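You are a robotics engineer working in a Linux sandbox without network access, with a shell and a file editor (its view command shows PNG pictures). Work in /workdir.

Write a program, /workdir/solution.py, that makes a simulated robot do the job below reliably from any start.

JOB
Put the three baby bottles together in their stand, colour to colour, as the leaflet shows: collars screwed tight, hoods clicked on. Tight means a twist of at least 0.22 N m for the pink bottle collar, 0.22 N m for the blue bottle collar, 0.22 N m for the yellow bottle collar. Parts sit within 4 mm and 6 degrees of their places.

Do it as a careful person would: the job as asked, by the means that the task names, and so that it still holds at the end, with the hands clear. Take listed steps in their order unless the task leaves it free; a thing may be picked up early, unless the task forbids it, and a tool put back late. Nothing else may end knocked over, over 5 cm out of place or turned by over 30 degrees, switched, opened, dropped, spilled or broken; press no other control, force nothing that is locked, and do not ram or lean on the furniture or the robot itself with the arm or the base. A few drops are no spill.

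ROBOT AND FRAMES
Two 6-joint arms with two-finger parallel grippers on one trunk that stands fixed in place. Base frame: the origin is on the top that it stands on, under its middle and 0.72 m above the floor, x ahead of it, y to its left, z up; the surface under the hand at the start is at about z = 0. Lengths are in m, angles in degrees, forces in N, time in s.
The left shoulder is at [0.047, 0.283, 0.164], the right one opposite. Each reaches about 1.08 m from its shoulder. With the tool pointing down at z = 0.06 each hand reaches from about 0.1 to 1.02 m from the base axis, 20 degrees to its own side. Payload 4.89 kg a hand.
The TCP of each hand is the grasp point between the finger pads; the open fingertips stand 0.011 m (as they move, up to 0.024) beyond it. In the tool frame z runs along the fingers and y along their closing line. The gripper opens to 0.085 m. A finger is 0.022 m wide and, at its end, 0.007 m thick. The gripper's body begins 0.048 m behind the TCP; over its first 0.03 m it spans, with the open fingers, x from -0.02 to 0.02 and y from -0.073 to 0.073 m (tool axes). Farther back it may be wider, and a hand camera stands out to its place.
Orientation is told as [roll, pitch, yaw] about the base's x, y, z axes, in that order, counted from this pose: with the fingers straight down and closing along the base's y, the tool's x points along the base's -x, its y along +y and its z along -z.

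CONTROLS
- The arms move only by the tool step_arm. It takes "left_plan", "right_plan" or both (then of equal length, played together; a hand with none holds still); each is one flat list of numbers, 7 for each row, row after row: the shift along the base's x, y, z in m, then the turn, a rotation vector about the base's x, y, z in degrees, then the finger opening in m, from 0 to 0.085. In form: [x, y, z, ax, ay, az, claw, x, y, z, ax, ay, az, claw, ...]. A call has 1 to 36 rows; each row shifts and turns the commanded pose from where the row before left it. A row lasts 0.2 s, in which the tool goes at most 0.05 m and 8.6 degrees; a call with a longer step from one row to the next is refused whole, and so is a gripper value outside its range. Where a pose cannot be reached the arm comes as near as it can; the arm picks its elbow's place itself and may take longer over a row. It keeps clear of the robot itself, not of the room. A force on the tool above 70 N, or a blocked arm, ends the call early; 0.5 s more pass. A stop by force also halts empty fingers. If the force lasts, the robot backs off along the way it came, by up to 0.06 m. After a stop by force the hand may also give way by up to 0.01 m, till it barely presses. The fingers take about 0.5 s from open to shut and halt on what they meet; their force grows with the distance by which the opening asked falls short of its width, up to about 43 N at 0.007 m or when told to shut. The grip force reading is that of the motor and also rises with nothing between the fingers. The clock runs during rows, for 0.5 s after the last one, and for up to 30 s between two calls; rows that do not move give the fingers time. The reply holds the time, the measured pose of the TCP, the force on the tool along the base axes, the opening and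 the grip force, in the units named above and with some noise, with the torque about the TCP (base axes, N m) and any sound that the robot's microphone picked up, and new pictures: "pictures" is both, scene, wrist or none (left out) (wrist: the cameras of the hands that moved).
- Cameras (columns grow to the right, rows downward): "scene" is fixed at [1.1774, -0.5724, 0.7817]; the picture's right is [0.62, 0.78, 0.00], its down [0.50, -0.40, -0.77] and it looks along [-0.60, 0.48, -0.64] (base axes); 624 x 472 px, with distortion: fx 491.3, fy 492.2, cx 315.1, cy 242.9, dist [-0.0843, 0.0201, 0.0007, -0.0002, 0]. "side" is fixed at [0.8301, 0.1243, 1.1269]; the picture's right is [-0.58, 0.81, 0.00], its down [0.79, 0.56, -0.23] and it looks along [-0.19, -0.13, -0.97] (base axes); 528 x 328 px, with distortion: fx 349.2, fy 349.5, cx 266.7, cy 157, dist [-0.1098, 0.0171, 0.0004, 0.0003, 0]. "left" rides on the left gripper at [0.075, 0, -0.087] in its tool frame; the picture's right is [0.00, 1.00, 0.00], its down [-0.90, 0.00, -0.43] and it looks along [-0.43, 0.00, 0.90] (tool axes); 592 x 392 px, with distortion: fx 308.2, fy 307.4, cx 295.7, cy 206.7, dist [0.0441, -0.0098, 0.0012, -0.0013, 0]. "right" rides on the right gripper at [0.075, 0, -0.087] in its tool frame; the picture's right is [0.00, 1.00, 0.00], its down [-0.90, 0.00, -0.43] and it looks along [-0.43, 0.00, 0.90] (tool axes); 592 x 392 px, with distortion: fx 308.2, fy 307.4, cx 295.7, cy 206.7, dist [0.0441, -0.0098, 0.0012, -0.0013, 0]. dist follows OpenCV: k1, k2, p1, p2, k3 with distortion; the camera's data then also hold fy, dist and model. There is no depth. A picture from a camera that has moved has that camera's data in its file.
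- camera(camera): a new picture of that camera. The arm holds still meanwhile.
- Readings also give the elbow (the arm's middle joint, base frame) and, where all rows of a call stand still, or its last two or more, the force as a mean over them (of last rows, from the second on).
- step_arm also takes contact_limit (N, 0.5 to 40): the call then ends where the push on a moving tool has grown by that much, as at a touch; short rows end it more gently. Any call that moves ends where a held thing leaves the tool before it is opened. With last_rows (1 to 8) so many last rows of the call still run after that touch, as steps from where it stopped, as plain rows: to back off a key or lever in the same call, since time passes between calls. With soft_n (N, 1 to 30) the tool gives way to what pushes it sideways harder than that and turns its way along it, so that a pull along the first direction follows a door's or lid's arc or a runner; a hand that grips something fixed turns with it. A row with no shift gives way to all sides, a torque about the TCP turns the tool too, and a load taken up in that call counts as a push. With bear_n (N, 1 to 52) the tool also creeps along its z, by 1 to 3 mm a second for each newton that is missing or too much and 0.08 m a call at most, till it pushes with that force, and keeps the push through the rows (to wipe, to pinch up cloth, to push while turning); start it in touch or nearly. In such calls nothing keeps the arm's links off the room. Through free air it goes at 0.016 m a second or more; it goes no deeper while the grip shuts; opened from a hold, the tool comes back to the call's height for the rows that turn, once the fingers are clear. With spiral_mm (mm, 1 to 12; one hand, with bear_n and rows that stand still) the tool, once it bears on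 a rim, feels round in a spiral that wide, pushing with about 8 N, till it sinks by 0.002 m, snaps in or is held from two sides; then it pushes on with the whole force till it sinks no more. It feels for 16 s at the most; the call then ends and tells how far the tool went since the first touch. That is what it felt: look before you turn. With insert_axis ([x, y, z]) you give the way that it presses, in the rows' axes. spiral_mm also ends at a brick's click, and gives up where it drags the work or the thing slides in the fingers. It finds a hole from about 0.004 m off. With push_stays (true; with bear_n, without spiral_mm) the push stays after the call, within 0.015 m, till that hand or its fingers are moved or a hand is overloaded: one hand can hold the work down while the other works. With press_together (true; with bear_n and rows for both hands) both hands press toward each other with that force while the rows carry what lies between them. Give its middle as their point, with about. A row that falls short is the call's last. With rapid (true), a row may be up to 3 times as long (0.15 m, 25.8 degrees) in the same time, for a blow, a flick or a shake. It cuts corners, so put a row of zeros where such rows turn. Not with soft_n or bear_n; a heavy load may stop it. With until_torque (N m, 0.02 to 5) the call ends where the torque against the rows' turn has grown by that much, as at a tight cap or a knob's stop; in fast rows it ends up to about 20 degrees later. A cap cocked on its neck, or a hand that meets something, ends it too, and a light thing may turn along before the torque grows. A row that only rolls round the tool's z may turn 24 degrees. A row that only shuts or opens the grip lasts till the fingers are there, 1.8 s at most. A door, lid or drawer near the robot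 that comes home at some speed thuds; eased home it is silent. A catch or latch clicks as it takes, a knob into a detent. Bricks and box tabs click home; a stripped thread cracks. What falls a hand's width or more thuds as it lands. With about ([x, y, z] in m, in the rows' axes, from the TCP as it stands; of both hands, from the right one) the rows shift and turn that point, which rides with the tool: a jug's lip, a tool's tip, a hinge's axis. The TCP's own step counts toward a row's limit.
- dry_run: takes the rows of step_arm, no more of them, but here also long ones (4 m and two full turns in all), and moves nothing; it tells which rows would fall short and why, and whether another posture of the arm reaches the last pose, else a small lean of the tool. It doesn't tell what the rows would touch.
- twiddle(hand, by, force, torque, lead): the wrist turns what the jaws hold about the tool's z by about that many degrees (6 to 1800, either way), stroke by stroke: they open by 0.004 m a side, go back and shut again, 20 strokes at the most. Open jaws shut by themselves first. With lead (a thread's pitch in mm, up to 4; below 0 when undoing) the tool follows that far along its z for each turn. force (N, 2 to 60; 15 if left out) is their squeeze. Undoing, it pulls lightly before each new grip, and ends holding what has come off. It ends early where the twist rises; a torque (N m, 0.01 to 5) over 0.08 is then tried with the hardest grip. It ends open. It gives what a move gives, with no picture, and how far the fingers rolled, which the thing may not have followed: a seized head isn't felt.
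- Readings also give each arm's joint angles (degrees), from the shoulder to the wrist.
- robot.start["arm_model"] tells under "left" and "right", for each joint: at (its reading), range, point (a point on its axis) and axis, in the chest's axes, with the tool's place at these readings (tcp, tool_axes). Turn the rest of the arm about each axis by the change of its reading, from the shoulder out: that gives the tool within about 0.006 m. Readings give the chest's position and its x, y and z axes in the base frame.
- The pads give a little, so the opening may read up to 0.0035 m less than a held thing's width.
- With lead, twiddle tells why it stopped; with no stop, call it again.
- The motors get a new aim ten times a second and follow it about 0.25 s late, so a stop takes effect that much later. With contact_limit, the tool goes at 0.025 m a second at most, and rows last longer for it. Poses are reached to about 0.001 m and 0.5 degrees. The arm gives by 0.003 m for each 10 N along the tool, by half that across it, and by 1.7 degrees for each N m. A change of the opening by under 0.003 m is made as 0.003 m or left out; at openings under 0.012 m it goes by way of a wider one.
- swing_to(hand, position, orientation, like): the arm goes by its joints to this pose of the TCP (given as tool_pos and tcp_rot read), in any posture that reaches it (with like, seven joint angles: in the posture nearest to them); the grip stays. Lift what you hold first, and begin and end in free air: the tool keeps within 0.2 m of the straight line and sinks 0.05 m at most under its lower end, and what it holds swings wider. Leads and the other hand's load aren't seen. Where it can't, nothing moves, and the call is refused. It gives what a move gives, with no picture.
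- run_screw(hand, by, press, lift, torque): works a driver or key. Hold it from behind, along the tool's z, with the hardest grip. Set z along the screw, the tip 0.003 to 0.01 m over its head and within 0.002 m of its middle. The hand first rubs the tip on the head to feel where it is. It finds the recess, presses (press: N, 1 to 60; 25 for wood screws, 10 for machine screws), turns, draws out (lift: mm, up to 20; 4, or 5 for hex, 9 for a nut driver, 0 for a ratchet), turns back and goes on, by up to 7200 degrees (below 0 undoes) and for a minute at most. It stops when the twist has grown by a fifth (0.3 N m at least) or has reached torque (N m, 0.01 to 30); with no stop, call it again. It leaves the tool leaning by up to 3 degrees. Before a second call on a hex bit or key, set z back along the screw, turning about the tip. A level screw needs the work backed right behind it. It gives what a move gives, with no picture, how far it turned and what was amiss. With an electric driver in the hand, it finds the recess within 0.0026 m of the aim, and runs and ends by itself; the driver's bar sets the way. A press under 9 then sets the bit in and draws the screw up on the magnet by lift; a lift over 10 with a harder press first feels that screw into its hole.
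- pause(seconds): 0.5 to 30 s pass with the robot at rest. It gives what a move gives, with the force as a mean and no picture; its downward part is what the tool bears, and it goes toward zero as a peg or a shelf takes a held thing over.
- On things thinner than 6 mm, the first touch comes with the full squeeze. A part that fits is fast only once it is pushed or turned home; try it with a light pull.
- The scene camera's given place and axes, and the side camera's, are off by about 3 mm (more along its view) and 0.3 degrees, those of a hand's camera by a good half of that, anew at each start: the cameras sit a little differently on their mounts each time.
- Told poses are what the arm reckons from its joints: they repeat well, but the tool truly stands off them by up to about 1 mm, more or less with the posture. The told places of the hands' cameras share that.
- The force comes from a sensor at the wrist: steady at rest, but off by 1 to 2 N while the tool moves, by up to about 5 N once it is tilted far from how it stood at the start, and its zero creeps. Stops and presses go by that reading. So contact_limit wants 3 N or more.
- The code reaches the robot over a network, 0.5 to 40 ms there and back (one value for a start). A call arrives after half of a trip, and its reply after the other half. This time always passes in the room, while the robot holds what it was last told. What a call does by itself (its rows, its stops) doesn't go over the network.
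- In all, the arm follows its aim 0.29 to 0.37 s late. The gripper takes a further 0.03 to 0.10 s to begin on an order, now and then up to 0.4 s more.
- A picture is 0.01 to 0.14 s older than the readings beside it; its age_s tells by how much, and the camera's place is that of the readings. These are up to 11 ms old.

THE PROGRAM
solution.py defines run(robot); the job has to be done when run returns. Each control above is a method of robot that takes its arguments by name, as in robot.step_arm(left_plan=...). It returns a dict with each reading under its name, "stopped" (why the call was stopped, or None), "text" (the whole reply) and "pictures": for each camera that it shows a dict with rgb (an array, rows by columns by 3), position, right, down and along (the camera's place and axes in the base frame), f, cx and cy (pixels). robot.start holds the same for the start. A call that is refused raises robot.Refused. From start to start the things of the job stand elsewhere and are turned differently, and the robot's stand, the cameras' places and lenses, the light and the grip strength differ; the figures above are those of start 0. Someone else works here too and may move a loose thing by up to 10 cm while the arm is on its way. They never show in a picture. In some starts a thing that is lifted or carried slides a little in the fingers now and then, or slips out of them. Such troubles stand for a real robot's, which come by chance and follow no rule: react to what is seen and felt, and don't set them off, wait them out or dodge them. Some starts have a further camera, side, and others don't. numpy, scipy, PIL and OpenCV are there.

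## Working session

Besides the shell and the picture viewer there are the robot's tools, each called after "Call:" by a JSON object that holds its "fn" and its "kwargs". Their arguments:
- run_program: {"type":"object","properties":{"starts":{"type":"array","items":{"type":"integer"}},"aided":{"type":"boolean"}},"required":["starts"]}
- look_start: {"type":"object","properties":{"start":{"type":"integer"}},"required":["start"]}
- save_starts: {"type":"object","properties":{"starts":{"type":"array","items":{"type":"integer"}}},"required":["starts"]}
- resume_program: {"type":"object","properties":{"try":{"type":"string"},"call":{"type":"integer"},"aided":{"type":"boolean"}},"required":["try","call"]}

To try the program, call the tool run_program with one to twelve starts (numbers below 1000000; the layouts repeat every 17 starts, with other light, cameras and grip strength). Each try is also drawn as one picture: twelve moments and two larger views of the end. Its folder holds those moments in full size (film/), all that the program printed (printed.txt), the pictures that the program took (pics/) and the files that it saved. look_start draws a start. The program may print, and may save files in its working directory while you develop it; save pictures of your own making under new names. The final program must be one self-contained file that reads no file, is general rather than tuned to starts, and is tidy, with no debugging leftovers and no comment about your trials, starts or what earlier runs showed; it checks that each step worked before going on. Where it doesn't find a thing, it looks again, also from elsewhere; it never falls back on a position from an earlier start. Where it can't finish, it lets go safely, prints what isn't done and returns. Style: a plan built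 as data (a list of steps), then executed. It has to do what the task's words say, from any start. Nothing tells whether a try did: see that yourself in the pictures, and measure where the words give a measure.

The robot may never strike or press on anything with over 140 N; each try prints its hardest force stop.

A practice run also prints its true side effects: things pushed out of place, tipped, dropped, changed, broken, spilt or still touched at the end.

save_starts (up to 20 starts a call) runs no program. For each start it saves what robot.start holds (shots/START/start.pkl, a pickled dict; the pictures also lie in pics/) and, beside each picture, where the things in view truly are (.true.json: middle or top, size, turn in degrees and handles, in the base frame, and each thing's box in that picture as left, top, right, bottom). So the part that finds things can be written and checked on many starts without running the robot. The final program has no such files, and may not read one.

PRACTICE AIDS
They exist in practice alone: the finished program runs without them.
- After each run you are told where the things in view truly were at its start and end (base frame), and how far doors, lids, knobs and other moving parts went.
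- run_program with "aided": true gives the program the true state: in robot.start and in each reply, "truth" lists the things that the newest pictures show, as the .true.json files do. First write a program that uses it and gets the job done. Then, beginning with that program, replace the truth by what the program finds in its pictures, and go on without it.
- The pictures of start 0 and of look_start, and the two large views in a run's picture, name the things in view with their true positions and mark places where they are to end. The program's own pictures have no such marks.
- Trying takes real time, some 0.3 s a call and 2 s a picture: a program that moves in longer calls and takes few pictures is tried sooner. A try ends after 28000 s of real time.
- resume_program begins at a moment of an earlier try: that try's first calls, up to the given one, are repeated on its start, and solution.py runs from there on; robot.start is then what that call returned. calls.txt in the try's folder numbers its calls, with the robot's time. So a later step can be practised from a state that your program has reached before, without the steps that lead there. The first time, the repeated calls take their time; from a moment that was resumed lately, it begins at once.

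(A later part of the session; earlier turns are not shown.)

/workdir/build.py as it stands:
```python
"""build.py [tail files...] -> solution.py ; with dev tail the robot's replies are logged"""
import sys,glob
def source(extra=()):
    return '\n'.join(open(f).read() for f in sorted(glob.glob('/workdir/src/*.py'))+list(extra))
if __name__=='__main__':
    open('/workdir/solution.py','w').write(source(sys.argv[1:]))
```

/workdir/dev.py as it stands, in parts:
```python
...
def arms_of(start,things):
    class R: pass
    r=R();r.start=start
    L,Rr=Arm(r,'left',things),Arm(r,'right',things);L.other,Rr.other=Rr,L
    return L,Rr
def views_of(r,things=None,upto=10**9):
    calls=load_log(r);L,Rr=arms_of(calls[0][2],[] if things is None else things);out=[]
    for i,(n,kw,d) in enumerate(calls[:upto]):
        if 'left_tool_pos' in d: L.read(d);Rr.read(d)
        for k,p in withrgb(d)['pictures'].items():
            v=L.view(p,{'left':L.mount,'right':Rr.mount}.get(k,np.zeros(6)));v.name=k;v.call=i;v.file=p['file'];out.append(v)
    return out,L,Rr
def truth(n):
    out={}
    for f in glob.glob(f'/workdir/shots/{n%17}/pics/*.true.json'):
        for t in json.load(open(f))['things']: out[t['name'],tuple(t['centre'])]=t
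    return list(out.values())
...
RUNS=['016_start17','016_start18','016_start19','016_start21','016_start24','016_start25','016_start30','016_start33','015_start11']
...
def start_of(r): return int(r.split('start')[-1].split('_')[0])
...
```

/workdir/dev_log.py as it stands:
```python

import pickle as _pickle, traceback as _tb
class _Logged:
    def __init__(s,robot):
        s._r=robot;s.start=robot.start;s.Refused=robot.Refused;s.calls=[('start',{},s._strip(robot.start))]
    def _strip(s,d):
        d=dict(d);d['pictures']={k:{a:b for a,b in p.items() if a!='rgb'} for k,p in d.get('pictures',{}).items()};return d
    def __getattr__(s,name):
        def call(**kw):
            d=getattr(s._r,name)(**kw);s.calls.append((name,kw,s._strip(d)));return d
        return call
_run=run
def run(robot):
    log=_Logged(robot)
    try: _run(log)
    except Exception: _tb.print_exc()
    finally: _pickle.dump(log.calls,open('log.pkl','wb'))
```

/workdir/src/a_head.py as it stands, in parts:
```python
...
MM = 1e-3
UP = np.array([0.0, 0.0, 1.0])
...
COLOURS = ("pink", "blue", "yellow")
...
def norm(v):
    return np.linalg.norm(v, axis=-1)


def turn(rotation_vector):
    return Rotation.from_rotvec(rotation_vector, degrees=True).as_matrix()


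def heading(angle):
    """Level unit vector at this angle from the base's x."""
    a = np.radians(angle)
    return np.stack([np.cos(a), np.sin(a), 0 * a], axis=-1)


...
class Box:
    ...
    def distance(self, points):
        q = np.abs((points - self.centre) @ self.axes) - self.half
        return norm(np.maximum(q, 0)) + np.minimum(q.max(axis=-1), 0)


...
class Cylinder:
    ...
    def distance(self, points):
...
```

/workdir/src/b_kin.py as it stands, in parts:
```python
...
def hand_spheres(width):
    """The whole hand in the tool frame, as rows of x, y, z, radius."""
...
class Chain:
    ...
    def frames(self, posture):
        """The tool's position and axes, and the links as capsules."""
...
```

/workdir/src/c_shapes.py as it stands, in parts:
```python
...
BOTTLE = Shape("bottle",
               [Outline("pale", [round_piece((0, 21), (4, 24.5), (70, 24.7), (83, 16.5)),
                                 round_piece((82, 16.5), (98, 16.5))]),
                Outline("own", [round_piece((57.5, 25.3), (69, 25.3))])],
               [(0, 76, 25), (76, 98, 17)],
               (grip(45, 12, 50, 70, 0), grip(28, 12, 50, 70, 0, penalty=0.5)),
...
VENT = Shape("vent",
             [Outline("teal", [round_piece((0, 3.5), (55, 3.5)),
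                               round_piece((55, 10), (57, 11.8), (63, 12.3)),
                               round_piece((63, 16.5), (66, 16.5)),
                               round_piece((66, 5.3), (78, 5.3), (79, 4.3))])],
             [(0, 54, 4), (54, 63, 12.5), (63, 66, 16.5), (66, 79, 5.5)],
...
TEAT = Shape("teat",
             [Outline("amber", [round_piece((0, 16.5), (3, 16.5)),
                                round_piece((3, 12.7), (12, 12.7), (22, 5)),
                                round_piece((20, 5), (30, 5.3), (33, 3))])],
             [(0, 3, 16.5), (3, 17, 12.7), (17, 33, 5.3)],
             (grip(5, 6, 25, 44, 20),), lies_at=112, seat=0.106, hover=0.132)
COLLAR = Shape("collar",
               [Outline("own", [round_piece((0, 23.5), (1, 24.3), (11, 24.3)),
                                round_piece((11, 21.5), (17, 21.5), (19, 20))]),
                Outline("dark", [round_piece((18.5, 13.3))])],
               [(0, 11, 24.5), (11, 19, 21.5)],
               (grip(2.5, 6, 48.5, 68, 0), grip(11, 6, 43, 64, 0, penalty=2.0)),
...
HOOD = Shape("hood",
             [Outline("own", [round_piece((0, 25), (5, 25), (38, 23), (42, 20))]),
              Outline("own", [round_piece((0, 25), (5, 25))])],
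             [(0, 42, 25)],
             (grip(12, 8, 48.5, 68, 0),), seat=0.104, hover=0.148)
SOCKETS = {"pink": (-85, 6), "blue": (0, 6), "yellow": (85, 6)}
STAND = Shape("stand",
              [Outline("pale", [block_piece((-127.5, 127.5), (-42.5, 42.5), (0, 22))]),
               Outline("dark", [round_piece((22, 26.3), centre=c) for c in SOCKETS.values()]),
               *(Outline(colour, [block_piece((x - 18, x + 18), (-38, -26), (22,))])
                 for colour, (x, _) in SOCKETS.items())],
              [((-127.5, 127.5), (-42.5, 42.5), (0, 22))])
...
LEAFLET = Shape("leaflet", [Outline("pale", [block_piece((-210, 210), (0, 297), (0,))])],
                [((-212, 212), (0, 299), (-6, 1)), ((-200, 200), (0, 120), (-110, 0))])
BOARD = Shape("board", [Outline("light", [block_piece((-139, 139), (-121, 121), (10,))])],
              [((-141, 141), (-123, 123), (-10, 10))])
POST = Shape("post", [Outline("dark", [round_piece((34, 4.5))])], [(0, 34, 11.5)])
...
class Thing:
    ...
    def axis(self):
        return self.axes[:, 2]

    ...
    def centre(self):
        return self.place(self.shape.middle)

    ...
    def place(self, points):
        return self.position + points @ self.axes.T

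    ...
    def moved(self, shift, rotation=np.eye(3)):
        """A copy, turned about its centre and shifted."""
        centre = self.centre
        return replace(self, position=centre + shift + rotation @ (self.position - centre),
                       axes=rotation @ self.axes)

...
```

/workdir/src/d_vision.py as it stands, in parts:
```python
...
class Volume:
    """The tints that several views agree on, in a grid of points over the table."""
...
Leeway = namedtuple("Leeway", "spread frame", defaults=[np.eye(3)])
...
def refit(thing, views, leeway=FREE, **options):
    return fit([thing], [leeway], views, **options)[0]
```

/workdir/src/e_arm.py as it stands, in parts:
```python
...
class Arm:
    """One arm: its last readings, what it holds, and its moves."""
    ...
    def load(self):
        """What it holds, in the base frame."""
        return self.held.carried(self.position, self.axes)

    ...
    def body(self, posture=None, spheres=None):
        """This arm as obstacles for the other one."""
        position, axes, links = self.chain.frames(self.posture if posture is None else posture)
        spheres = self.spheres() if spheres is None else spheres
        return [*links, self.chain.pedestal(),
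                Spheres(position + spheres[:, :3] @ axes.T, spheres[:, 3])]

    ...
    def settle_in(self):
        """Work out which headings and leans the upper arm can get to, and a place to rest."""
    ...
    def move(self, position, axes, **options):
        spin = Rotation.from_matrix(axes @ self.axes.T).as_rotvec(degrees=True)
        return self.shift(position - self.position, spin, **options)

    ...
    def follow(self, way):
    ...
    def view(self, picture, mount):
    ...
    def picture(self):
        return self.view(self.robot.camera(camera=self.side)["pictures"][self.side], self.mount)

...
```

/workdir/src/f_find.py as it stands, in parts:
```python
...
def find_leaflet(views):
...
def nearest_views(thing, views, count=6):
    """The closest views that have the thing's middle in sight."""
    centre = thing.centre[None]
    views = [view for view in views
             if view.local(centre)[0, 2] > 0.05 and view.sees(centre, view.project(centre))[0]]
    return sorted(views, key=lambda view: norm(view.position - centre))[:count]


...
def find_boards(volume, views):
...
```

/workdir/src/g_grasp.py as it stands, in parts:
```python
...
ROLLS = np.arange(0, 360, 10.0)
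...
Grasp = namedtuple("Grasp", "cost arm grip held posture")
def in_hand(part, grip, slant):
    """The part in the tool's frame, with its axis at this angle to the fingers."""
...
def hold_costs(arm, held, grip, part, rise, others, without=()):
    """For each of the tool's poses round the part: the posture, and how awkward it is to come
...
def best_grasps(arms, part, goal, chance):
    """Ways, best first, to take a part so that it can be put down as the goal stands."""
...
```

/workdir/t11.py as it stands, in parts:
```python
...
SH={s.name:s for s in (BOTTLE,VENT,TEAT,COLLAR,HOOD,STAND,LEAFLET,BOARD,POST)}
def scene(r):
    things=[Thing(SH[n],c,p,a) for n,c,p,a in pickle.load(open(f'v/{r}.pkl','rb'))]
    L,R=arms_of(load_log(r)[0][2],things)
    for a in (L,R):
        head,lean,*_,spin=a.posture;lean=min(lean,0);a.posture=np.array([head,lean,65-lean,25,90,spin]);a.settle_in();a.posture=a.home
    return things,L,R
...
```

View /workdir/v/a.png

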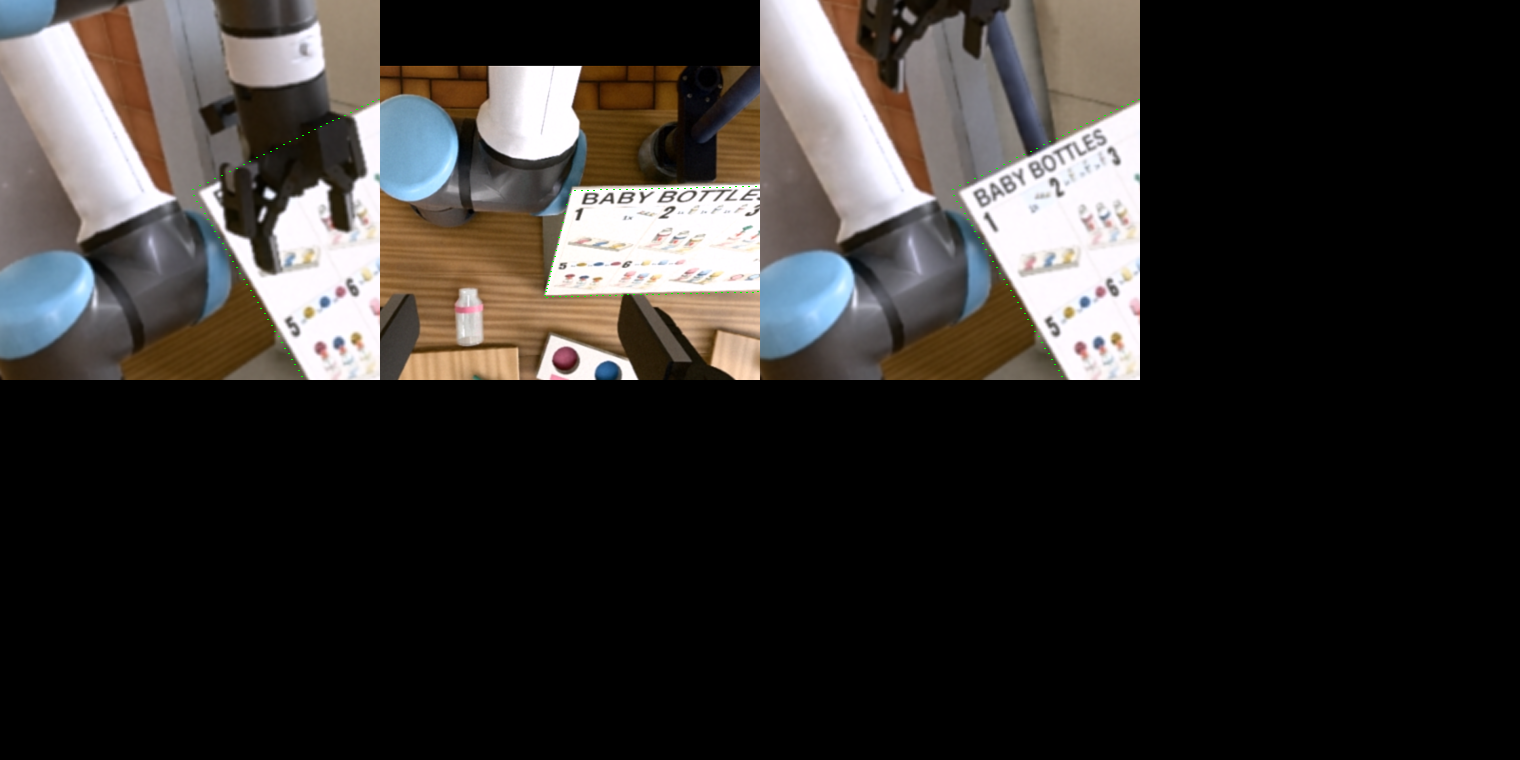

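```bash
cd /workdir && cat > dev_swing.py <<'EOF'
def run(robot):
    things=[];L,Rr=arms=Arm(robot,'left',things),Arm(robot,'right',things);L.other,Rr.other=Rr,L
    a=Rr
    head,lean,*_,spin=a.posture
    a.follow([a.posture,np.array([head,-28,93,0,90,spin])])
    for h in range(0,-50,-5):
        goal=np.array([h,-28,93,0,90,spin])
        p,f,_=a.chain.frames(goal)
        r=a.move(p,f,pace=0.006,still=2)
        print(h,a.posture.round(1),r['stopped'],a.force,[l for l in r['text'].split('\n') if ':' not in l or 'heard' in l][:3])
        if r['stopped'] or abs(a.posture[0]-h)>2: break
    robot.camera(camera='scene');a.picture()
EOF
python3 build.py dev_swing.py dev_log.py
```

```text
(no output)
```

Call:
{"fn": "run_program", "kwargs": {"starts": [21], "aided": true}}

```text
start 21: the program ran to its end; ended at 22 s after 13 calls; force stops 0; side effects: none; picture: runs/018_start21/film.png
truly, at the start (base frame, m): bottle stand middle [0.424, -0.119, 0.011], turned 71.0 degrees; pink feeding bottle middle [0.302, -0.378, 0.024], turned 91.0 degrees; vent tube middle [0.662, -0.317, 0.04], turned 10.0 degrees; bottle teat middle [0.509, -0.539, 0.022], turned -169.0 degrees; blue feeding bottle middle [0.421, -0.594, 0.024], turned -175.0 degrees; vent tube middle [0.442, -0.341, 0.021], turned 148.0 degrees; bottle teat middle [0.487, -0.473, 0.027], turned -165.0 degrees; yellow feeding bottle middle [0.581, -0.505, 0.059], turned 64.0 degrees; vent tube middle [0.658, -0.465, 0.04], turned 75.0 degrees; bottle teat middle [0.552, -0.383, 0.027], turned 15.0 degrees; pink bottle collar middle [0.542, 0.181, 0.02], turned 115.0 degrees; pink bottle hood middle [0.656, 0.157, 0.027], turned 116.0 degrees; blue bottle collar middle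 [0.587, 0.288, 0.02], turned -19.0 degrees; blue bottle hood middle [0.406, 0.211, 0.031], turned -58.0 degrees; yellow bottle collar middle [0.481, 0.085, 0.02], turned 112.0 degrees; yellow bottle hood middle [0.495, 0.286, 0.031], turned -112.0 degrees
truly, at the end (base frame, m): bottle stand middle [0.424, -0.119, 0.011], turned 71.0 degrees; pink feeding bottle middle [0.302, -0.378, 0.024], turned 91.0 degrees; vent tube middle [0.662, -0.317, 0.04], turned 10.0 degrees; bottle teat middle [0.509, -0.539, 0.022], turned -169.0 degrees; blue feeding bottle middle [0.421, -0.594, 0.024], turned -175.0 degrees; vent tube middle [0.442, -0.341, 0.021], turned 148.0 degrees; bottle teat middle [0.487, -0.473, 0.027], turned -165.0 degrees; yellow feeding bottle middle [0.581, -0.505, 0.059], turned 64.0 degrees; vent tube middle [0.658, -0.465, 0.04], turned 75.0 degrees; bottle teat middle [0.552, -0.383, 0.027], turned 15.0 degrees; pink bottle collar middle [0.542, 0.181, 0.02], turned 115.0 degrees; pink bottle hood middle [0.656, 0.157, 0.027], turned 116.0 degrees; blue bottle collar middle [0.587, 0.288, 0.02], turned -19.0 degrees; blue bottle hood middle [0.406, 0.211, 0.031], turned -58.0 degrees; yellow bottle collar middle [0.481, 0.085, 0.02], turned 112.0 degrees; yellow bottle hood middle [0.495, 0.286, 0.031], turned -112.0 degrees
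0 [  0.1 -28.   93.   -0.   90.1  -4.4] None [0.1 0.1 0.1] []
-5 [ -5.  -28.   93.    0.1  90.   -5.2] None [-0.5  0.5  0.4] []
-10 [-10.1 -28.   92.9   0.1  89.8  -5. ] None [-0.6  0.9  0. ] []
-15 [-14.9 -28.1  93.   -0.2  90.1  -4.8] None [-0.4  0.6 -0.3] []
-20 [-20.2 -28.3  93.2  -0.2  89.9  -5.1] None [-0.3  1.1  0.1] []
-25 [-24.8 -27.9  92.9  -0.   90.   -4.4] None [-0.1  0.7  0.2] []
-30 [-29.9 -27.9  93.    0.2  90.2  -4.8] None [-0.2  1.2 -0.4] []
-35 [-34.9 -27.9  92.9   0.3  90.   -4.8] None [ 0.   0.2 -0.3] []
-40 [-40.1 -28.1  93.1  -0.2  90.   -4.8] None [0.  1.2 0.2] []
-45 [-45.1 -28.1  93.1  -0.2  89.8  -5.4] None [-0.1  0.9 -0.4] []
```

```bash
cd /workdir && ls runs/018_start21/pics; python3 - <<'EOF'
import cv2,glob,numpy as np,pickle
f=sorted(glob.glob('/workdir/runs/018_start21/pics/*scene.png'))[-1]
im=cv2.imread(f)[0:300,0:420];cv2.imwrite('/workdir/v/a.png',cv2.resize(im,None,fx=2,fy=2,interpolation=cv2.INTER_CUBIC))
print(pickle.load(open('/workdir/runs/018_start21/log.pkl','rb'))[-3][2]['text'])
EOF
```

```text
000_left.json
000_left.png
000_right.json
000_right.png
000_scene.json
000_scene.png
000_side.json
000_side.png
015_scene.json
015_scene.png
016_right.json
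016_right.png
time_s: 22.3
left_tool_pos: [0.6381, 0.1067, 0.2418]
left_tcp_rot: [0.0, 0.0, 0.0]
left_ft_force: [-0.3, 0.0, -0.3]
left_mean force: [-0.28, 0.18, -0.11]
left_wrist_torque: [0.0, -0.04, -0.01]
left_gripper_width: 0.0852
left_gripper_force: 0.1
left_joint angles: [16.7, 22.0, 0.0, 79.0, 100.9, 90.0, 16.7]
left_elbow: [0.2098, 0.368, 0.5579]
right_tool_pos: [0.3359, -0.506, 0.4628]
right_tcp_rot: [0.2, -0.2, -39.7]
right_ft_force: [-0.1, 0.9, -0.4]
right_mean force: [-0.16, 0.72, -0.34]
right_wrist_torque: [-0.12, 0.01, 0.01]
right_gripper_width: 0.0852
right_gripper_force: 0.1
right_joint angles: [-45.1, -28.1, 0.0, 93.1, 65.2, 89.8, -5.4]
right_elbow: [-0.0761, -0.273, 0.5391]
right joints allow a turn about the tool's z of: [180.0, -170.0]
chest position: [-0.0, 0.0, 0.1639]
chest axes: [[1.0, 0.0, 0.0], [0.0, 1.0, 0.0], [0.0, 0.0, 1.0]]
```

View /workdir/v/a.png

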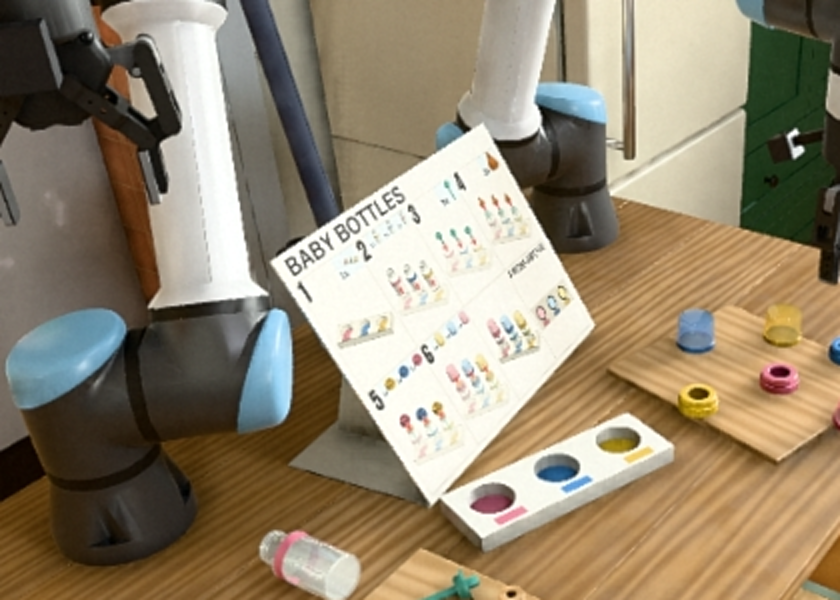

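```bash
cd /workdir && cat > t15.py <<'EOF'
from t11 import *
known={start_of(r)%17:r for r in RUNS}
out={}
for n in range(17):
    start=pickle.load(open(f'shots/{n}/start.pkl','rb'));L,R=arms_of(start,[])
    if n in known: lf=[Thing(SH[k],c,p,a) for k,c,p,a in pickle.load(open(f'v/{known[n]}.pkl','rb')) if k=='leaflet'][0]
    else:
        vs=[]
        for m in (n,n+17,n+34):
            s=pickle.load(open(f'shots/{m}/start.pkl','rb'));l,r=arms_of(s,[])
            vs+=[l.view(p,{'left':l.mount,'right':r.mount}.get(k,np.zeros(6))) for k,p in s['pictures'].items()]
        lf=find_leaflet(vs)
    out[n]=(lf.position,lf.axes)
    box=Box(lf.place(np.array([0,0.1485,-0.001])),lf.axes,np.array([0.21,0.1485,0.001]))
    s=f'{n} {lf.position[:2]} sup {lf.support:.2f} '
    for a in (L,R):
        hs=np.arange(-60,61,2.);tips=a.chain.base+a.chain.shoulder_offset*heading(hs+90)
        d=box.distance(tips);s+=f'| {a.side} start {a.posture[0]:.0f} {a.posture[1]:.0f} gap {d.min()*1e3:.0f} at {hs[d.argmin()]:.0f} '
    print(s)
pickle.dump(out,open('v/leaflets.pkl','wb'))
EOF
python3 t15.py
```

```text
0 [0.2928 0.0412] sup 0.00 | left start -5 -3 gap 71 at 28 | right start -4 7 gap 139 at -28 
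1 [ 0.2749 -0.0383] sup 0.00 | left start -5 -5 gap 129 at 24 | right start 13 4 gap 65 at -26 
2 [0.2879 0.0033] sup 0.00 | left start -1 7 gap 100 at 32 | right start 9 -1 gap 107 at -22 
3 [ 0.3004 -0.0302] sup 0.64 | left start -15 13 gap 135 at 28 | right start 3 -6 gap 85 at -32 
4 [ 0.2647 -0.0257] sup 0.00 | left start -24 15 gap 116 at 20 | right start 1 -22 gap 72 at -28 
5 [ 0.2799 -0.0132] sup 0.73 | left start -11 2 gap 114 at 22 | right start 5 -3 gap 86 at -30 
6 [0.2769 0.0771] sup 0.58 | left start -12 3 gap 42 at 40 | right start 1 10 gap 166 at -18 
7 [ 0.2719 -0.0403] sup 0.00 | left start -11 2 gap 134 at 20 | right start 10 -0 gap 61 at -30 
8 [ 0.3017 -0.0417] sup 0.00 | left start -8 5 gap 147 at 24 | right start 7 -2 gap 78 at -38 
9 [0.3111 0.0985] sup 0.49 | left start -15 6 gap 44 at 50 | right start 2 -8 gap 198 at -22 
10 [0.2812 0.0379] sup 0.72 | left start -9 0 gap 68 at 26 | right start 1 -1 gap 132 at -26 
11 [0.352  0.3178] sup 0.00 | left start -13 -27 gap 37 at 46 | right start 0 15 gap 494 at -14 
12 [ 0.3076 -0.009 ] sup 0.76 | left start -18 9 gap 125 at 34 | right start -1 3 gap 108 at -30 
13 [0.3553 0.291 ] sup 0.00 | left start -14 -9 gap 45 at 42 | right start 0 15 gap 478 at -14 
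14 [0.3123 0.0285] sup 0.72 | left start -5 -5 gap 93 at 34 | right start -2 4 gap 140 at -30 
15 [0.2838 0.0759] sup 0.69 | left start 2 10 gap 51 at 50 | right start 5 7 gap 178 at -14 
16 [0.315  0.1445] sup 0.00 | left start -3 9 gap 53 at 60 | right start 2 4 gap 251 at -18 
```

```bash
cd /workdir && cat > dev_swing.py <<'EOF'
def run(robot):
    things=[];L,Rr=arms=Arm(robot,'left',things),Arm(robot,'right',things);L.other,Rr.other=Rr,L
    stand=[t for t in robot.start['truth'] if t['name']=='bottle stand'][0]
    a,s=(Rr,-1) if abs(stand['yaw']-98)<3 else (L,1)
    head,lean,*_,spin=a.posture
    a.follow([a.posture,np.array([head,-28,93,0,90,spin])])
    for h in range(-10,51,3):
        goal=np.array([s*h,-28,93,0,90,spin])
        p,f,_=a.chain.frames(goal)
        r=a.move(p,f,pace=0.005,still=2)
        extra=[l for l in r['text'].split('\n') if not l.startswith(('left','right','chest','time'))]
        if h%4==0 or extra or r['stopped']: print(h,a.posture[:3].round(1),r['stopped'],extra)
        if r['stopped'] or extra or abs(a.posture[0]-s*h)>1: break
    robot.camera(camera='scene');a.picture()
EOF
python3 build.py dev_swing.py dev_log.py
```

```text
(no output)
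```

Call:
{"fn": "run_program", "kwargs": {"starts": [24,23], "aided": true}}

```text
start 24: the program ran to its end; ended at 41 s after 24 calls; force stops 0; side effects: feeds leaflet is still touched; picture: runs/019_start24/film.png
truly, at the start (base frame, m): bottle stand middle [0.443, 0.026, 0.011], turned 98.0 degrees; pink feeding bottle middle [0.32, -0.212, 0.025], turned 88.0 degrees; vent tube middle [0.581, -0.438, 0.04], turned -23.0 degrees; bottle teat middle [0.659, -0.187, 0.022], turned 173.0 degrees; blue feeding bottle middle [0.443, -0.4, 0.059], turned 159.0 degrees; vent tube middle [0.663, -0.255, 0.04], turned 9.0 degrees; bottle teat middle [0.657, -0.343, 0.023], turned 55.0 degrees; yellow feeding bottle middle [0.413, -0.305, 0.059], turned 89.0 degrees; vent tube middle [0.488, -0.182, 0.016], turned -67.0 degrees; bottle teat middle [0.552, -0.283, 0.027], turned -120.0 degrees; pink bottle collar middle [0.619, 0.316, 0.02], turned 14.0 degrees; pink bottle hood middle [0.531, 0.229, 0.031], turned -53.0 degrees; blue bottle collar middle [0.581, 0.378, 0.02], turned 98.0 degrees; blue bottle hood middle [0.491, 0.314, 0.031], turned -180.0 degrees; yellow bottle collar middle [0.647, 0.227, 0.02], turned -169.0 degrees; yellow bottle hood middle [0.42, 0.303, 0.031], turned -157.0 degrees
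truly, at the end (base frame, m): bottle stand middle [0.443, 0.026, 0.011], turned 98.0 degrees; pink feeding bottle middle [0.321, -0.211, 0.025], turned 89.0 degrees; vent tube middle [0.581, -0.438, 0.04], turned -23.0 degrees; bottle teat middle [0.659, -0.187, 0.022], turned 173.0 degrees; blue feeding bottle middle [0.443, -0.4, 0.059], turned 159.0 degrees; vent tube middle [0.663, -0.255, 0.04], turned 9.0 degrees; bottle teat middle [0.657, -0.343, 0.023], turned 55.0 degrees; yellow feeding bottle middle [0.413, -0.305, 0.059], turned 89.0 degrees; vent tube middle [0.488, -0.182, 0.016], turned -67.0 degrees; bottle teat middle [0.552, -0.283, 0.027], turned -120.0 degrees; pink bottle collar middle [0.619, 0.316, 0.02], turned 14.0 degrees; pink bottle hood middle [0.531, 0.229, 0.031], turned -53.0 degrees; blue bottle collar middle [0.581, 0.378, 0.02], turned 98.0 degrees; blue bottle hood middle [0.491, 0.314, 0.031], turned -180.0 degrees; yellow bottle collar middle [0.647, 0.227, 0.02], turned -169.0 degrees; yellow bottle hood middle [0.42, 0.303, 0.031], turned -157.0 degrees
-4 [  4.  -28.1  93.1] None []
8 [ -7.9 -28.   93. ] None []
20 [-20.1 -28.2  93.1] None []
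32 [-31.9 -28.1  93. ] None []
44 [-44.1 -28.1  93.1] None []

start 23: the program ran to its end; ended at 39 s after 24 calls; force stops 0; side effects: none; picture: runs/019_start23/film.png
truly, at the start (base frame, m): bottle stand middle [0.44, 0.005, 0.011], turned 75.0 degrees; pink feeding bottle middle [0.435, -0.195, 0.059], turned -4.0 degrees; vent tube middle [0.544, -0.398, 0.021], turned -147.0 degrees; bottle teat middle [0.651, -0.29, 0.022], turned 74.0 degrees; blue feeding bottle middle [0.404, -0.491, 0.025], turned -2.0 degrees; vent tube middle [0.532, -0.313, 0.021], turned -30.0 degrees; bottle teat middle [0.632, -0.424, 0.027], turned -47.0 degrees; yellow feeding bottle middle [0.431, -0.3, 0.059], turned -57.0 degrees; vent tube middle [0.654, -0.37, 0.015], turned -40.0 degrees; bottle teat middle [0.656, -0.2, 0.022], turned -48.0 degrees; pink bottle collar middle [0.522, 0.371, 0.02], turned -73.0 degrees; pink bottle hood middle [0.481, 0.191, 0.031], turned -90.0 degrees; blue bottle collar middle [0.61, 0.399, 0.02], turned 65.0 degrees; blue bottle hood middle [0.4, 0.368, 0.031], turned -173.0 degrees; yellow bottle collar middle [0.552, 0.205, 0.02], turned -7.0 degrees; yellow bottle hood middle [0.508, 0.292, 0.031], turned 122.0 degrees
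truly, at the end (base frame, m): bottle stand middle [0.44, 0.005, 0.011], turned 75.0 degrees; pink feeding bottle middle [0.435, -0.195, 0.059], turned -4.0 degrees; vent tube middle [0.544, -0.398, 0.021], turned -147.0 degrees; bottle teat middle [0.651, -0.29, 0.022], turned 74.0 degrees; blue feeding bottle middle [0.404, -0.491, 0.025], turned -2.0 degrees; vent tube middle [0.532, -0.313, 0.021], turned -30.0 degrees; bottle teat middle [0.632, -0.424, 0.027], turned -47.0 degrees; yellow feeding bottle middle [0.431, -0.3, 0.059], turned -57.0 degrees; vent tube middle [0.654, -0.37, 0.015], turned -40.0 degrees; bottle teat middle [0.656, -0.2, 0.022], turned -48.0 degrees; pink bottle collar middle [0.522, 0.371, 0.02], turned -73.0 degrees; pink bottle hood middle [0.481, 0.191, 0.031], turned -90.0 degrees; blue bottle collar middle [0.61, 0.399, 0.02], turned 65.0 degrees; blue bottle hood middle [0.4, 0.368, 0.031], turned -173.0 degrees; yellow bottle collar middle [0.552, 0.205, 0.02], turned -7.0 degrees; yellow bottle hood middle [0.508, 0.292, 0.031], turned 122.0 degrees
-4 [ -4.5 -27.8  92.9] None []
8 [  7.9 -28.   93. ] None []
20 [ 20.1 -28.   92.9] None []
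32 [ 31.9 -28.   93. ] None []
44 [ 44.1 -28.1  93.1] None []
```

```bash
cd /workdir && python3 - <<'EOF'
import cv2,glob,numpy as np
rows=[]
for r in ('019_start24','019_start23'):
    fs=sorted(glob.glob(f'/workdir/runs/{r}/pics/*scene.png'))
    a,b=[cv2.imread(f)[20:300,40:420] for f in (fs[0],fs[-1])]
    d=np.dstack([cv2.cvtColor(x,cv2.COLOR_BGR2GRAY) for x in (a,b,b)])
    rows.append(cv2.resize(np.hstack([b,d]),None,fx=1.7,fy=1.7,interpolation=cv2.INTER_CUBIC))
cv2.imwrite('/workdir/v/a.png',np.vstack(rows))
EOF
```

```text
(no output)
```

View /workdir/v/a.png

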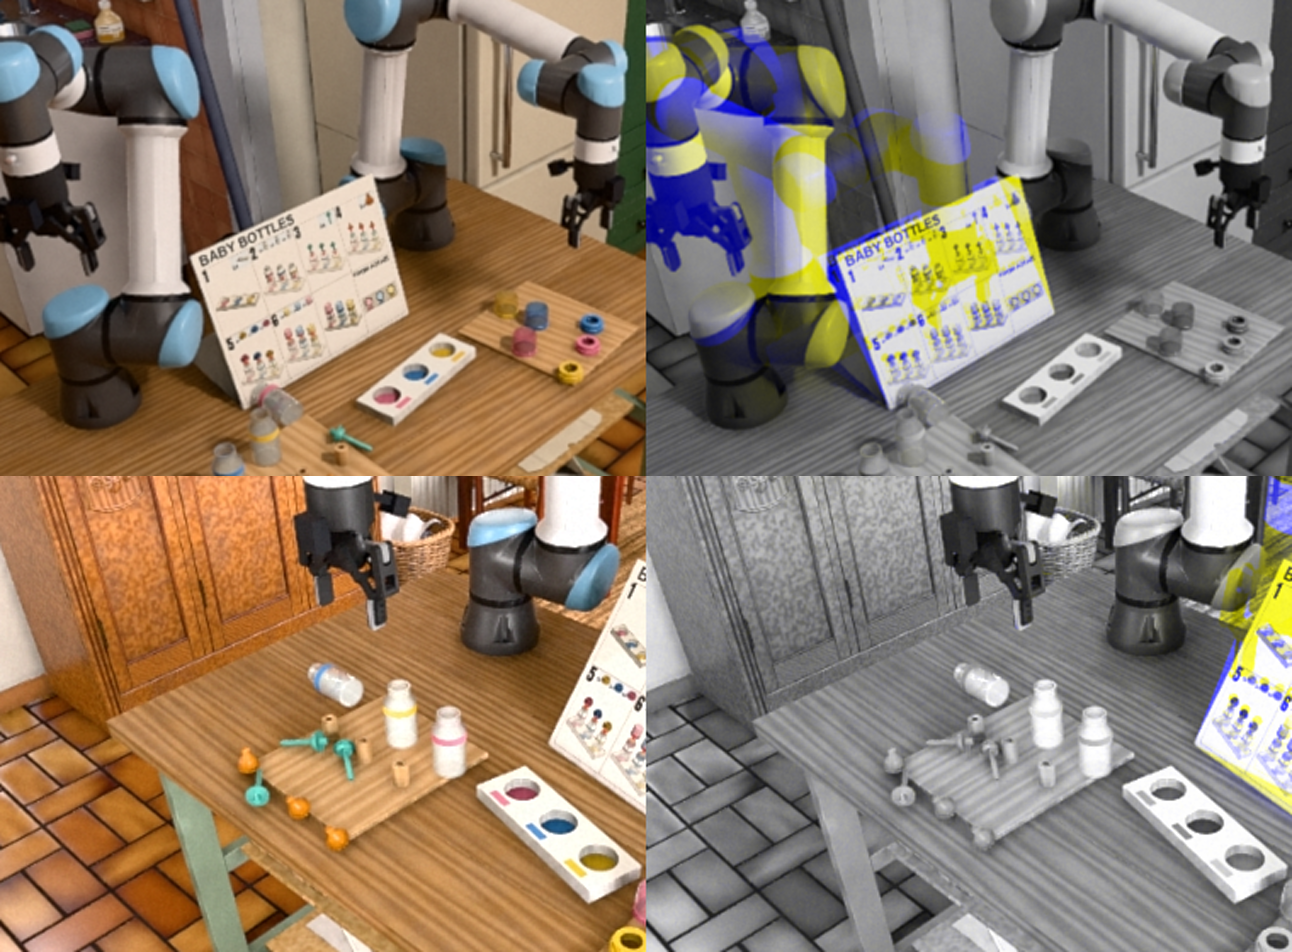

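```bash
cd /workdir && cat > t16.py <<'EOF'
from t11 import *
LF=pickle.load(open('v/leaflets.pkl','rb'))
for r,side in (('018_start21',1),('019_start24',1),('019_start23',0)):
    vs,L,R=views_of(r,[]);a=(L,R)[side]
    lf=Thing(LEAFLET,'',*LF[start_of(r)%17])
    sc=[v for v in vs if v.name=='scene']
    lee=Leeway((0.02,0.02,0.0003,0.1,0.1,10))
    fits=[refit(lf,[v],lee,reaches=(0.03,0.02,0.012,0.008,0.005,0.004)) for v in sc]
    d=fits[1].place(LEAFLET.points)-fits[0].place(LEAFLET.points)
    print(r,[round(f.support,2) for f in fits],'corner shifts',(d[:,:2]*1e3).round(0).tolist())
    new=replace(lf,position=lf.position+fits[1].position-fits[0].position,axes=fits[1].axes@fits[0].axes.T@lf.axes)
    for l in (lf,new):
        box=Box(l.place(np.array([0,0.1485,-0.001])),l.axes,np.array([0.21,0.1485,0.001]))
        hs=np.arange(-50,51,2.)
        print('   ',[round(1e3*box.distance(a.chain.base+k*a.chain.shoulder_offset*heading(hs+90)).min()) for k in (0.9,1,1.15)])
EOF
python3 t16.py
```

```text
018_start21 [np.float64(0.7), np.float64(0.34)] corner shifts [[60.0, -8.0], [62.0, -29.0], [3.0, -13.0], [4.0, -34.0]]
    [85, 72, 52]
    [99, 87, 68]
019_start24 [np.float64(0.72), np.float64(0.4)] corner shifts [[0.0, 9.0], [0.0, 8.0], [-0.0, 9.0], [-0.0, 8.0]]
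    [74, 61, 41]
    [81, 68, 48]
019_start23 [np.float64(0.5), np.float64(0.43)] corner shifts [[7.0, -3.0], [8.0, 17.0], [60.0, -8.0], [61.0, 12.0]]
    [55, 42, 22]
    [90, 78, 60]
```

```bash
cd /workdir && python3 - <<'EOF'
import cv2,glob,numpy as np
rows=[]
for r,box in (('018_start21',(20,300,60,400)),('019_start23',(0,280,284,624))):
    fs=sorted(glob.glob(f'/workdir/runs/{r}/pics/*scene.png'))
    a,b=[cv2.imread(f)[box[0]:box[1],box[2]:box[3]] for f in (fs[0],fs[-1])]
    rows.append(cv2.resize(np.hstack([a,b]),None,fx=1.6,fy=1.6,interpolation=cv2.INTER_CUBIC))
cv2.imwrite('/workdir/v/a.png',np.vstack(rows))
EOF
```

```text
(no output)
```

View /workdir/v/a.png

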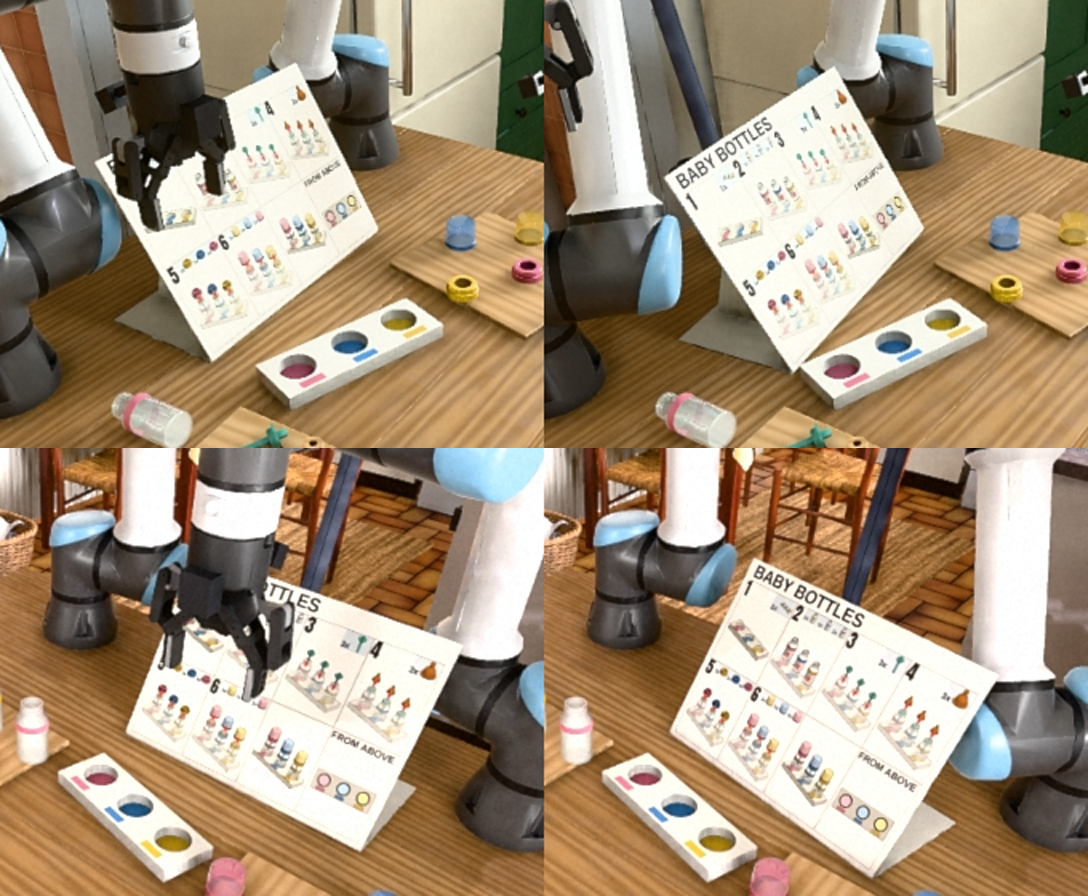

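```bash
cd /workdir
cat >> src/g_grasp.py <<'EOF'


Teamwork = namedtuple("Teamwork", "cost holder hold twister start sweep")


def longest_sweep(postures, costs):
    """The posture from which the tool can turn farthest clockwise, and by how much."""
    onward = np.isfinite(costs + np.roll(costs, 1)) & (
        np.abs(postures - np.roll(postures, 1, axis=0)).max(axis=1) < 30)
    lengths = [np.argmin(onward[(k - np.arange(len(costs))) % len(costs)]) for k in range(len(costs))]
    return postures[np.argmax(lengths)], max(lengths) * (ROLLS[1] - ROLLS[0])


def best_teamwork(arms, stack):
    """Ways, best first, for one hand to hold a bottle while the other turns its collar."""
    bottle, collar, ways = stack[0], stack[-1], []
    side_grip, top_grip = BOTTLE.grips[-1], COLLAR.grips[0]
    for holder, slant in itertools.product(arms, (70, 60, 78, 50)):
        held, twister = in_hand(bottle, side_grip, slant), holder.other
        postures, costs = hold_costs(holder, held, side_grip, bottle, 0, [], stack)
        for k in np.argsort(costs)[:8]:
            if np.isfinite(costs[k]):
                turns, turn_costs = hold_costs(
                    twister, in_hand(collar, top_grip, 0), top_grip, collar, 0,
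                    holder.body(postures[k], hand_spheres(side_grip.width)), stack)
                start, sweep = longest_sweep(turns, np.where(turn_costs < 1.2, 0, np.inf))
                if sweep >= 20:
                    hold = Grasp(costs[k], holder, side_grip, held, postures[k])
                    ways.append(Teamwork(costs[k] + 100 / sweep + abs(slant - 70) / 40,
                                         holder, hold, twister, start, min(sweep, 140)))
        if min((way.cost for way in ways), default=np.inf) < 1.5:
            break
    return sorted(ways, key=lambda way: way.cost)
EOF
cat > mkscenes.py <<'EOF'
from t11 import *
LF=pickle.load(open('v/leaflets.pkl','rb'));known={start_of(r)%17:r for r in RUNS};out={}
for n in range(17):
    tr=truth(n);old=[Thing(SH[k],c,p,a) for k,c,p,a in pickle.load(open(f'v/{known[n]}.pkl','rb'))] if n in known else []
    vs=[]
    for m in (n,n+17,n+34):
        s=pickle.load(open(f'shots/{m}/start.pkl','rb'));l,r=arms_of(s,[])
        vs+=[l.view(p,{'left':l.mount,'right':r.mount}.get(k,np.zeros(6))) for k,p in s['pictures'].items()]
    things=[Thing(LEAFLET,'',*LF[n])]
    boards=[t for t in old if t.shape is BOARD] or find_boards(Volume(vs,0.004,(0.01,)),vs)
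    things+=boards
    for t in tr:
        c=np.array(t['centre']);w=t['name'].split()
        if t['name']=='bottle stand':
            things.append(Thing(STAND,'',c*[1,1,0],turn(t['yaw']*UP)));continue
        sh=VENT if w[0]=='vent' else SH[w[-1]];col=w[0] if w[0] in COLOURS else ''
        p=Thing(sh,col,np.zeros(3),np.eye(3));p=p.moved(c-p.centre)
        if t['tilt']>3:
            o=[o for o in old if o.shape is sh and norm(o.centre-c)<0.006 and abs(o.tilt-t['tilt'])<8]
            near=nearest_views(p,vs,8)
            f=o[0] if o else max((refit(p.moved(np.zeros(3),turn(y*UP)@turn([0,t['tilt'],0])),near,Leeway((.003,.003,.002,15,15,15)),reaches=(0.008,0.005,0.003)) for y in range(0,360,30)),key=lambda f:f.support)
            p=p.moved(np.zeros(3),turn(np.degrees(np.arctan2(f.axis[1],f.axis[0]))*UP)@turn([0,t['tilt'],0]))
        things.append(p)
    vents=np.mean([t.centre for t in things if t.shape in(VENT,BOTTLE,TEAT)],axis=0)
    b=min(boards,key=lambda b:norm(b.position-vents));sg=np.sign(b.axes[0,0])
    things+=[Thing(POST,'',b.place(np.array([0.004*sg,k*0.083,0.01])),np.eye(3)) for k in(-1,0,1)]
    print(n,[(b.position[:2].round(2).tolist(),round(float(b.support),2)) for b in boards],end='; ')
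    out[n]=[(t.shape.name,t.colour,t.position,t.axes) for t in things]
pickle.dump(out,open('v/scenes.pkl','wb'))
EOF
python3 mkscenes.py
cat > t17.py <<'EOF'
from t11 import *
SC=pickle.load(open('v/scenes.pkl','rb'))
def scene(n,shift=0):
    things=[Thing(SH[k],c,p,a) for k,c,p,a in SC[n]]
    lf=things[0];lf.position=lf.position+shift*lf.axes[:,0]
    L,R=arms_of(pickle.load(open(f'shots/{n}/start.pkl','rb')),things)
    for a in (L,R):
        head,lean,*_,spin=a.posture;lean=min(lean,0);a.posture=np.array([head,lean,65-lean,25,90,spin]);a.settle_in();a.posture=a.home
    return things,L,R
def trial(n,shift):
    things,L,R=scene(n,shift);st=[t for t in things if t.shape is STAND][0];out=[];stacks={c:[] for c in COLOURS}
    for sh in (BOTTLE,VENT,TEAT,COLLAR,HOOD):
        for i,c in enumerate(COLOURS):
            goal=Thing(sh,c,st.place(MM*np.array([*SOCKETS[c],0]))+sh.seat*UP,np.eye(3))
            p=[t for t in things if t.shape is sh and t.colour in('',c) and not hasattr(t,'placed')][0]
            g=best_grasps((L,R),p,goal,np.random.default_rng(0))
            if not g: out.append(f'{sh.name[0]}{p.tilt:.0f}@{p.centre[0]:.2f},{p.centre[1]:.2f}')
            things.remove(p);goal.placed=1;things.append(goal);stacks[c].append(goal)
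            if sh is COLLAR:
                w=best_teamwork((L,R),stacks[c]);out.append(f'[{w[0].holder.side[0]}{w[0].sweep:.0f}]' if w else '[NOTEAM]')
    return out
if __name__=='__main__':
  for n in map(int,sys.argv[2:]):
    for s in eval(sys.argv[1]):
        lf=SC[n][0];toward=-np.sign(lf[2][1]) if n not in(11,13) else -1
        print(n,s,' '.join(trial(n,s*MM*toward)),flush=True)
EOF
(python3 t17.py 0,35 0 1 2 3 4 5 6 7 > v/o1.txt &  python3 t17.py 0,35 8 9 10 11 12 13 14 15 16 > v/o2.txt; wait); cat v/o1.txt v/o2.txt
```

```text
0 [([0.51, -0.3], 0.0), ([0.51, 0.27], 0.0)]; 1 [([0.5, 0.26], 0.0), ([0.51, -0.3], 0.0)]; 2 [([0.5, -0.3], 0.0), ([0.51, 0.27], 0.0)]; 3 [([0.49, -0.31], 0.55), ([0.51, 0.26], 0.59)]; 4 [([0.51, -0.4], 0.0), ([0.5, 0.19], 0.0)]; 5 [([0.51, 0.26], 0.45), ([0.48, -0.32], 0.6)]; 6 [([0.53, 0.29], 0.58), ([0.5, -0.31], 0.55)]; 7 [([0.52, 0.32], 0.0), ([0.51, -0.31], 0.0)]; 8 [([0.51, -0.3], 0.0), ([0.51, 0.27], 0.0)]; 9 [([0.51, -0.32], 0.54), ([0.51, 0.3], 0.56)]; 10 [([0.51, 0.26], 0.65), ([0.53, -0.31], 0.52)]; 11 [([0.23, -0.1], 0.0), ([0.65, 0.29], 0.0)]; 12 [([0.51, 0.26], 0.56), ([0.51, -0.31], 0.54)]; 13 [([0.23, -0.13], 0.0), ([0.62, 0.25], 0.0)]; 14 [([0.53, 0.28], 0.55), ([0.51, -0.3], 0.45)]; 15 [([0.52, 0.26], 0.68), ([0.5, -0.32], 0.5)]; 16 [([0.52, 0.36], 0.0), ([0.51, -0.22], 0.0)]; 0 0 b91@0.44,-0.50 v79@0.50,-0.27 [r80] [NOTEAM] c16@0.66,0.28 [NOTEAM]
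0 35 b91@0.44,-0.50 v79@0.50,-0.27 [l80] [l100] [l80]
1 0 v79@0.49,-0.38 v0@0.62,-0.44 t0@0.58,-0.37 [NOTEAM] [NOTEAM] [l80]
1 35 [r80] [NOTEAM] [l80]
2 0 [r80] [NOTEAM] [l80]
2 35 [l80] [NOTEAM] [l80]
3 0 b90@0.39,-0.49 v88@0.54,-0.43 [l80] [l100] [NOTEAM]
3 35 [l80] [NOTEAM] [r80]
4 0 b91@0.30,-0.38 b91@0.42,-0.59 b0@0.58,-0.51 v0@0.66,-0.32 v0@0.66,-0.47 t22@0.51,-0.54 t0@0.49,-0.47 t0@0.55,-0.38 [NOTEAM] [NOTEAM] [l80]
4 35 b91@0.30,-0.38 b91@0.42,-0.59 [r80] [r100] [r100]
5 0 [r80] [NOTEAM] [l80]
5 35 [r80] [NOTEAM] [l80]
6 0 [r80] c0@0.61,0.40 [r100] [r80]
6 35 [r80] c0@0.61,0.40 [r100] [r80]
7 0 b90@0.32,-0.21 v0@0.58,-0.44 t37@0.66,-0.34 [l100] [l100] [l80]
7 35 b90@0.32,-0.21 [r80] [NOTEAM] [l80]
8 0 b90@0.55,-0.49 b90@0.33,-0.12 v79@0.48,-0.32 t23@0.66,-0.35 t27@0.66,-0.43 [NOTEAM] [l80] [l80]
8 35 b90@0.55,-0.49 b90@0.33,-0.12 v79@0.48,-0.32 [r80] [NOTEAM] [l80]
9 0 [r80] [r80] [NOTEAM]
9 35 [r80] [r80] [NOTEAM]
10 0 [r80] [NOTEAM] [NOTEAM]
10 35 [r80] [NOTEAM] [l80]
11 0 [r80] [NOTEAM] [NOTEAM]
11 35 [r80] [NOTEAM] [NOTEAM]
12 0 b90@0.40,-0.12 v79@0.45,-0.17 [r80] [NOTEAM] [NOTEAM]
12 35 b90@0.40,-0.12 v79@0.45,-0.17 [r80] [r80] [NOTEAM]
13 0 [r80] [r100] [r80]
13 35 [r80] [r100] [r80]
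14 0 [r80] [r80] [r80]
14 35 b91@0.42,-0.49 [r80] [r80] [l80]
15 0 [r80] [NOTEAM] [r80]
15 35 [r80] c15@0.64,0.40 [NOTEAM] [r80]
16 0 [r80] [r100] [r80]
16 35 [r80] [r100] [r80]
```

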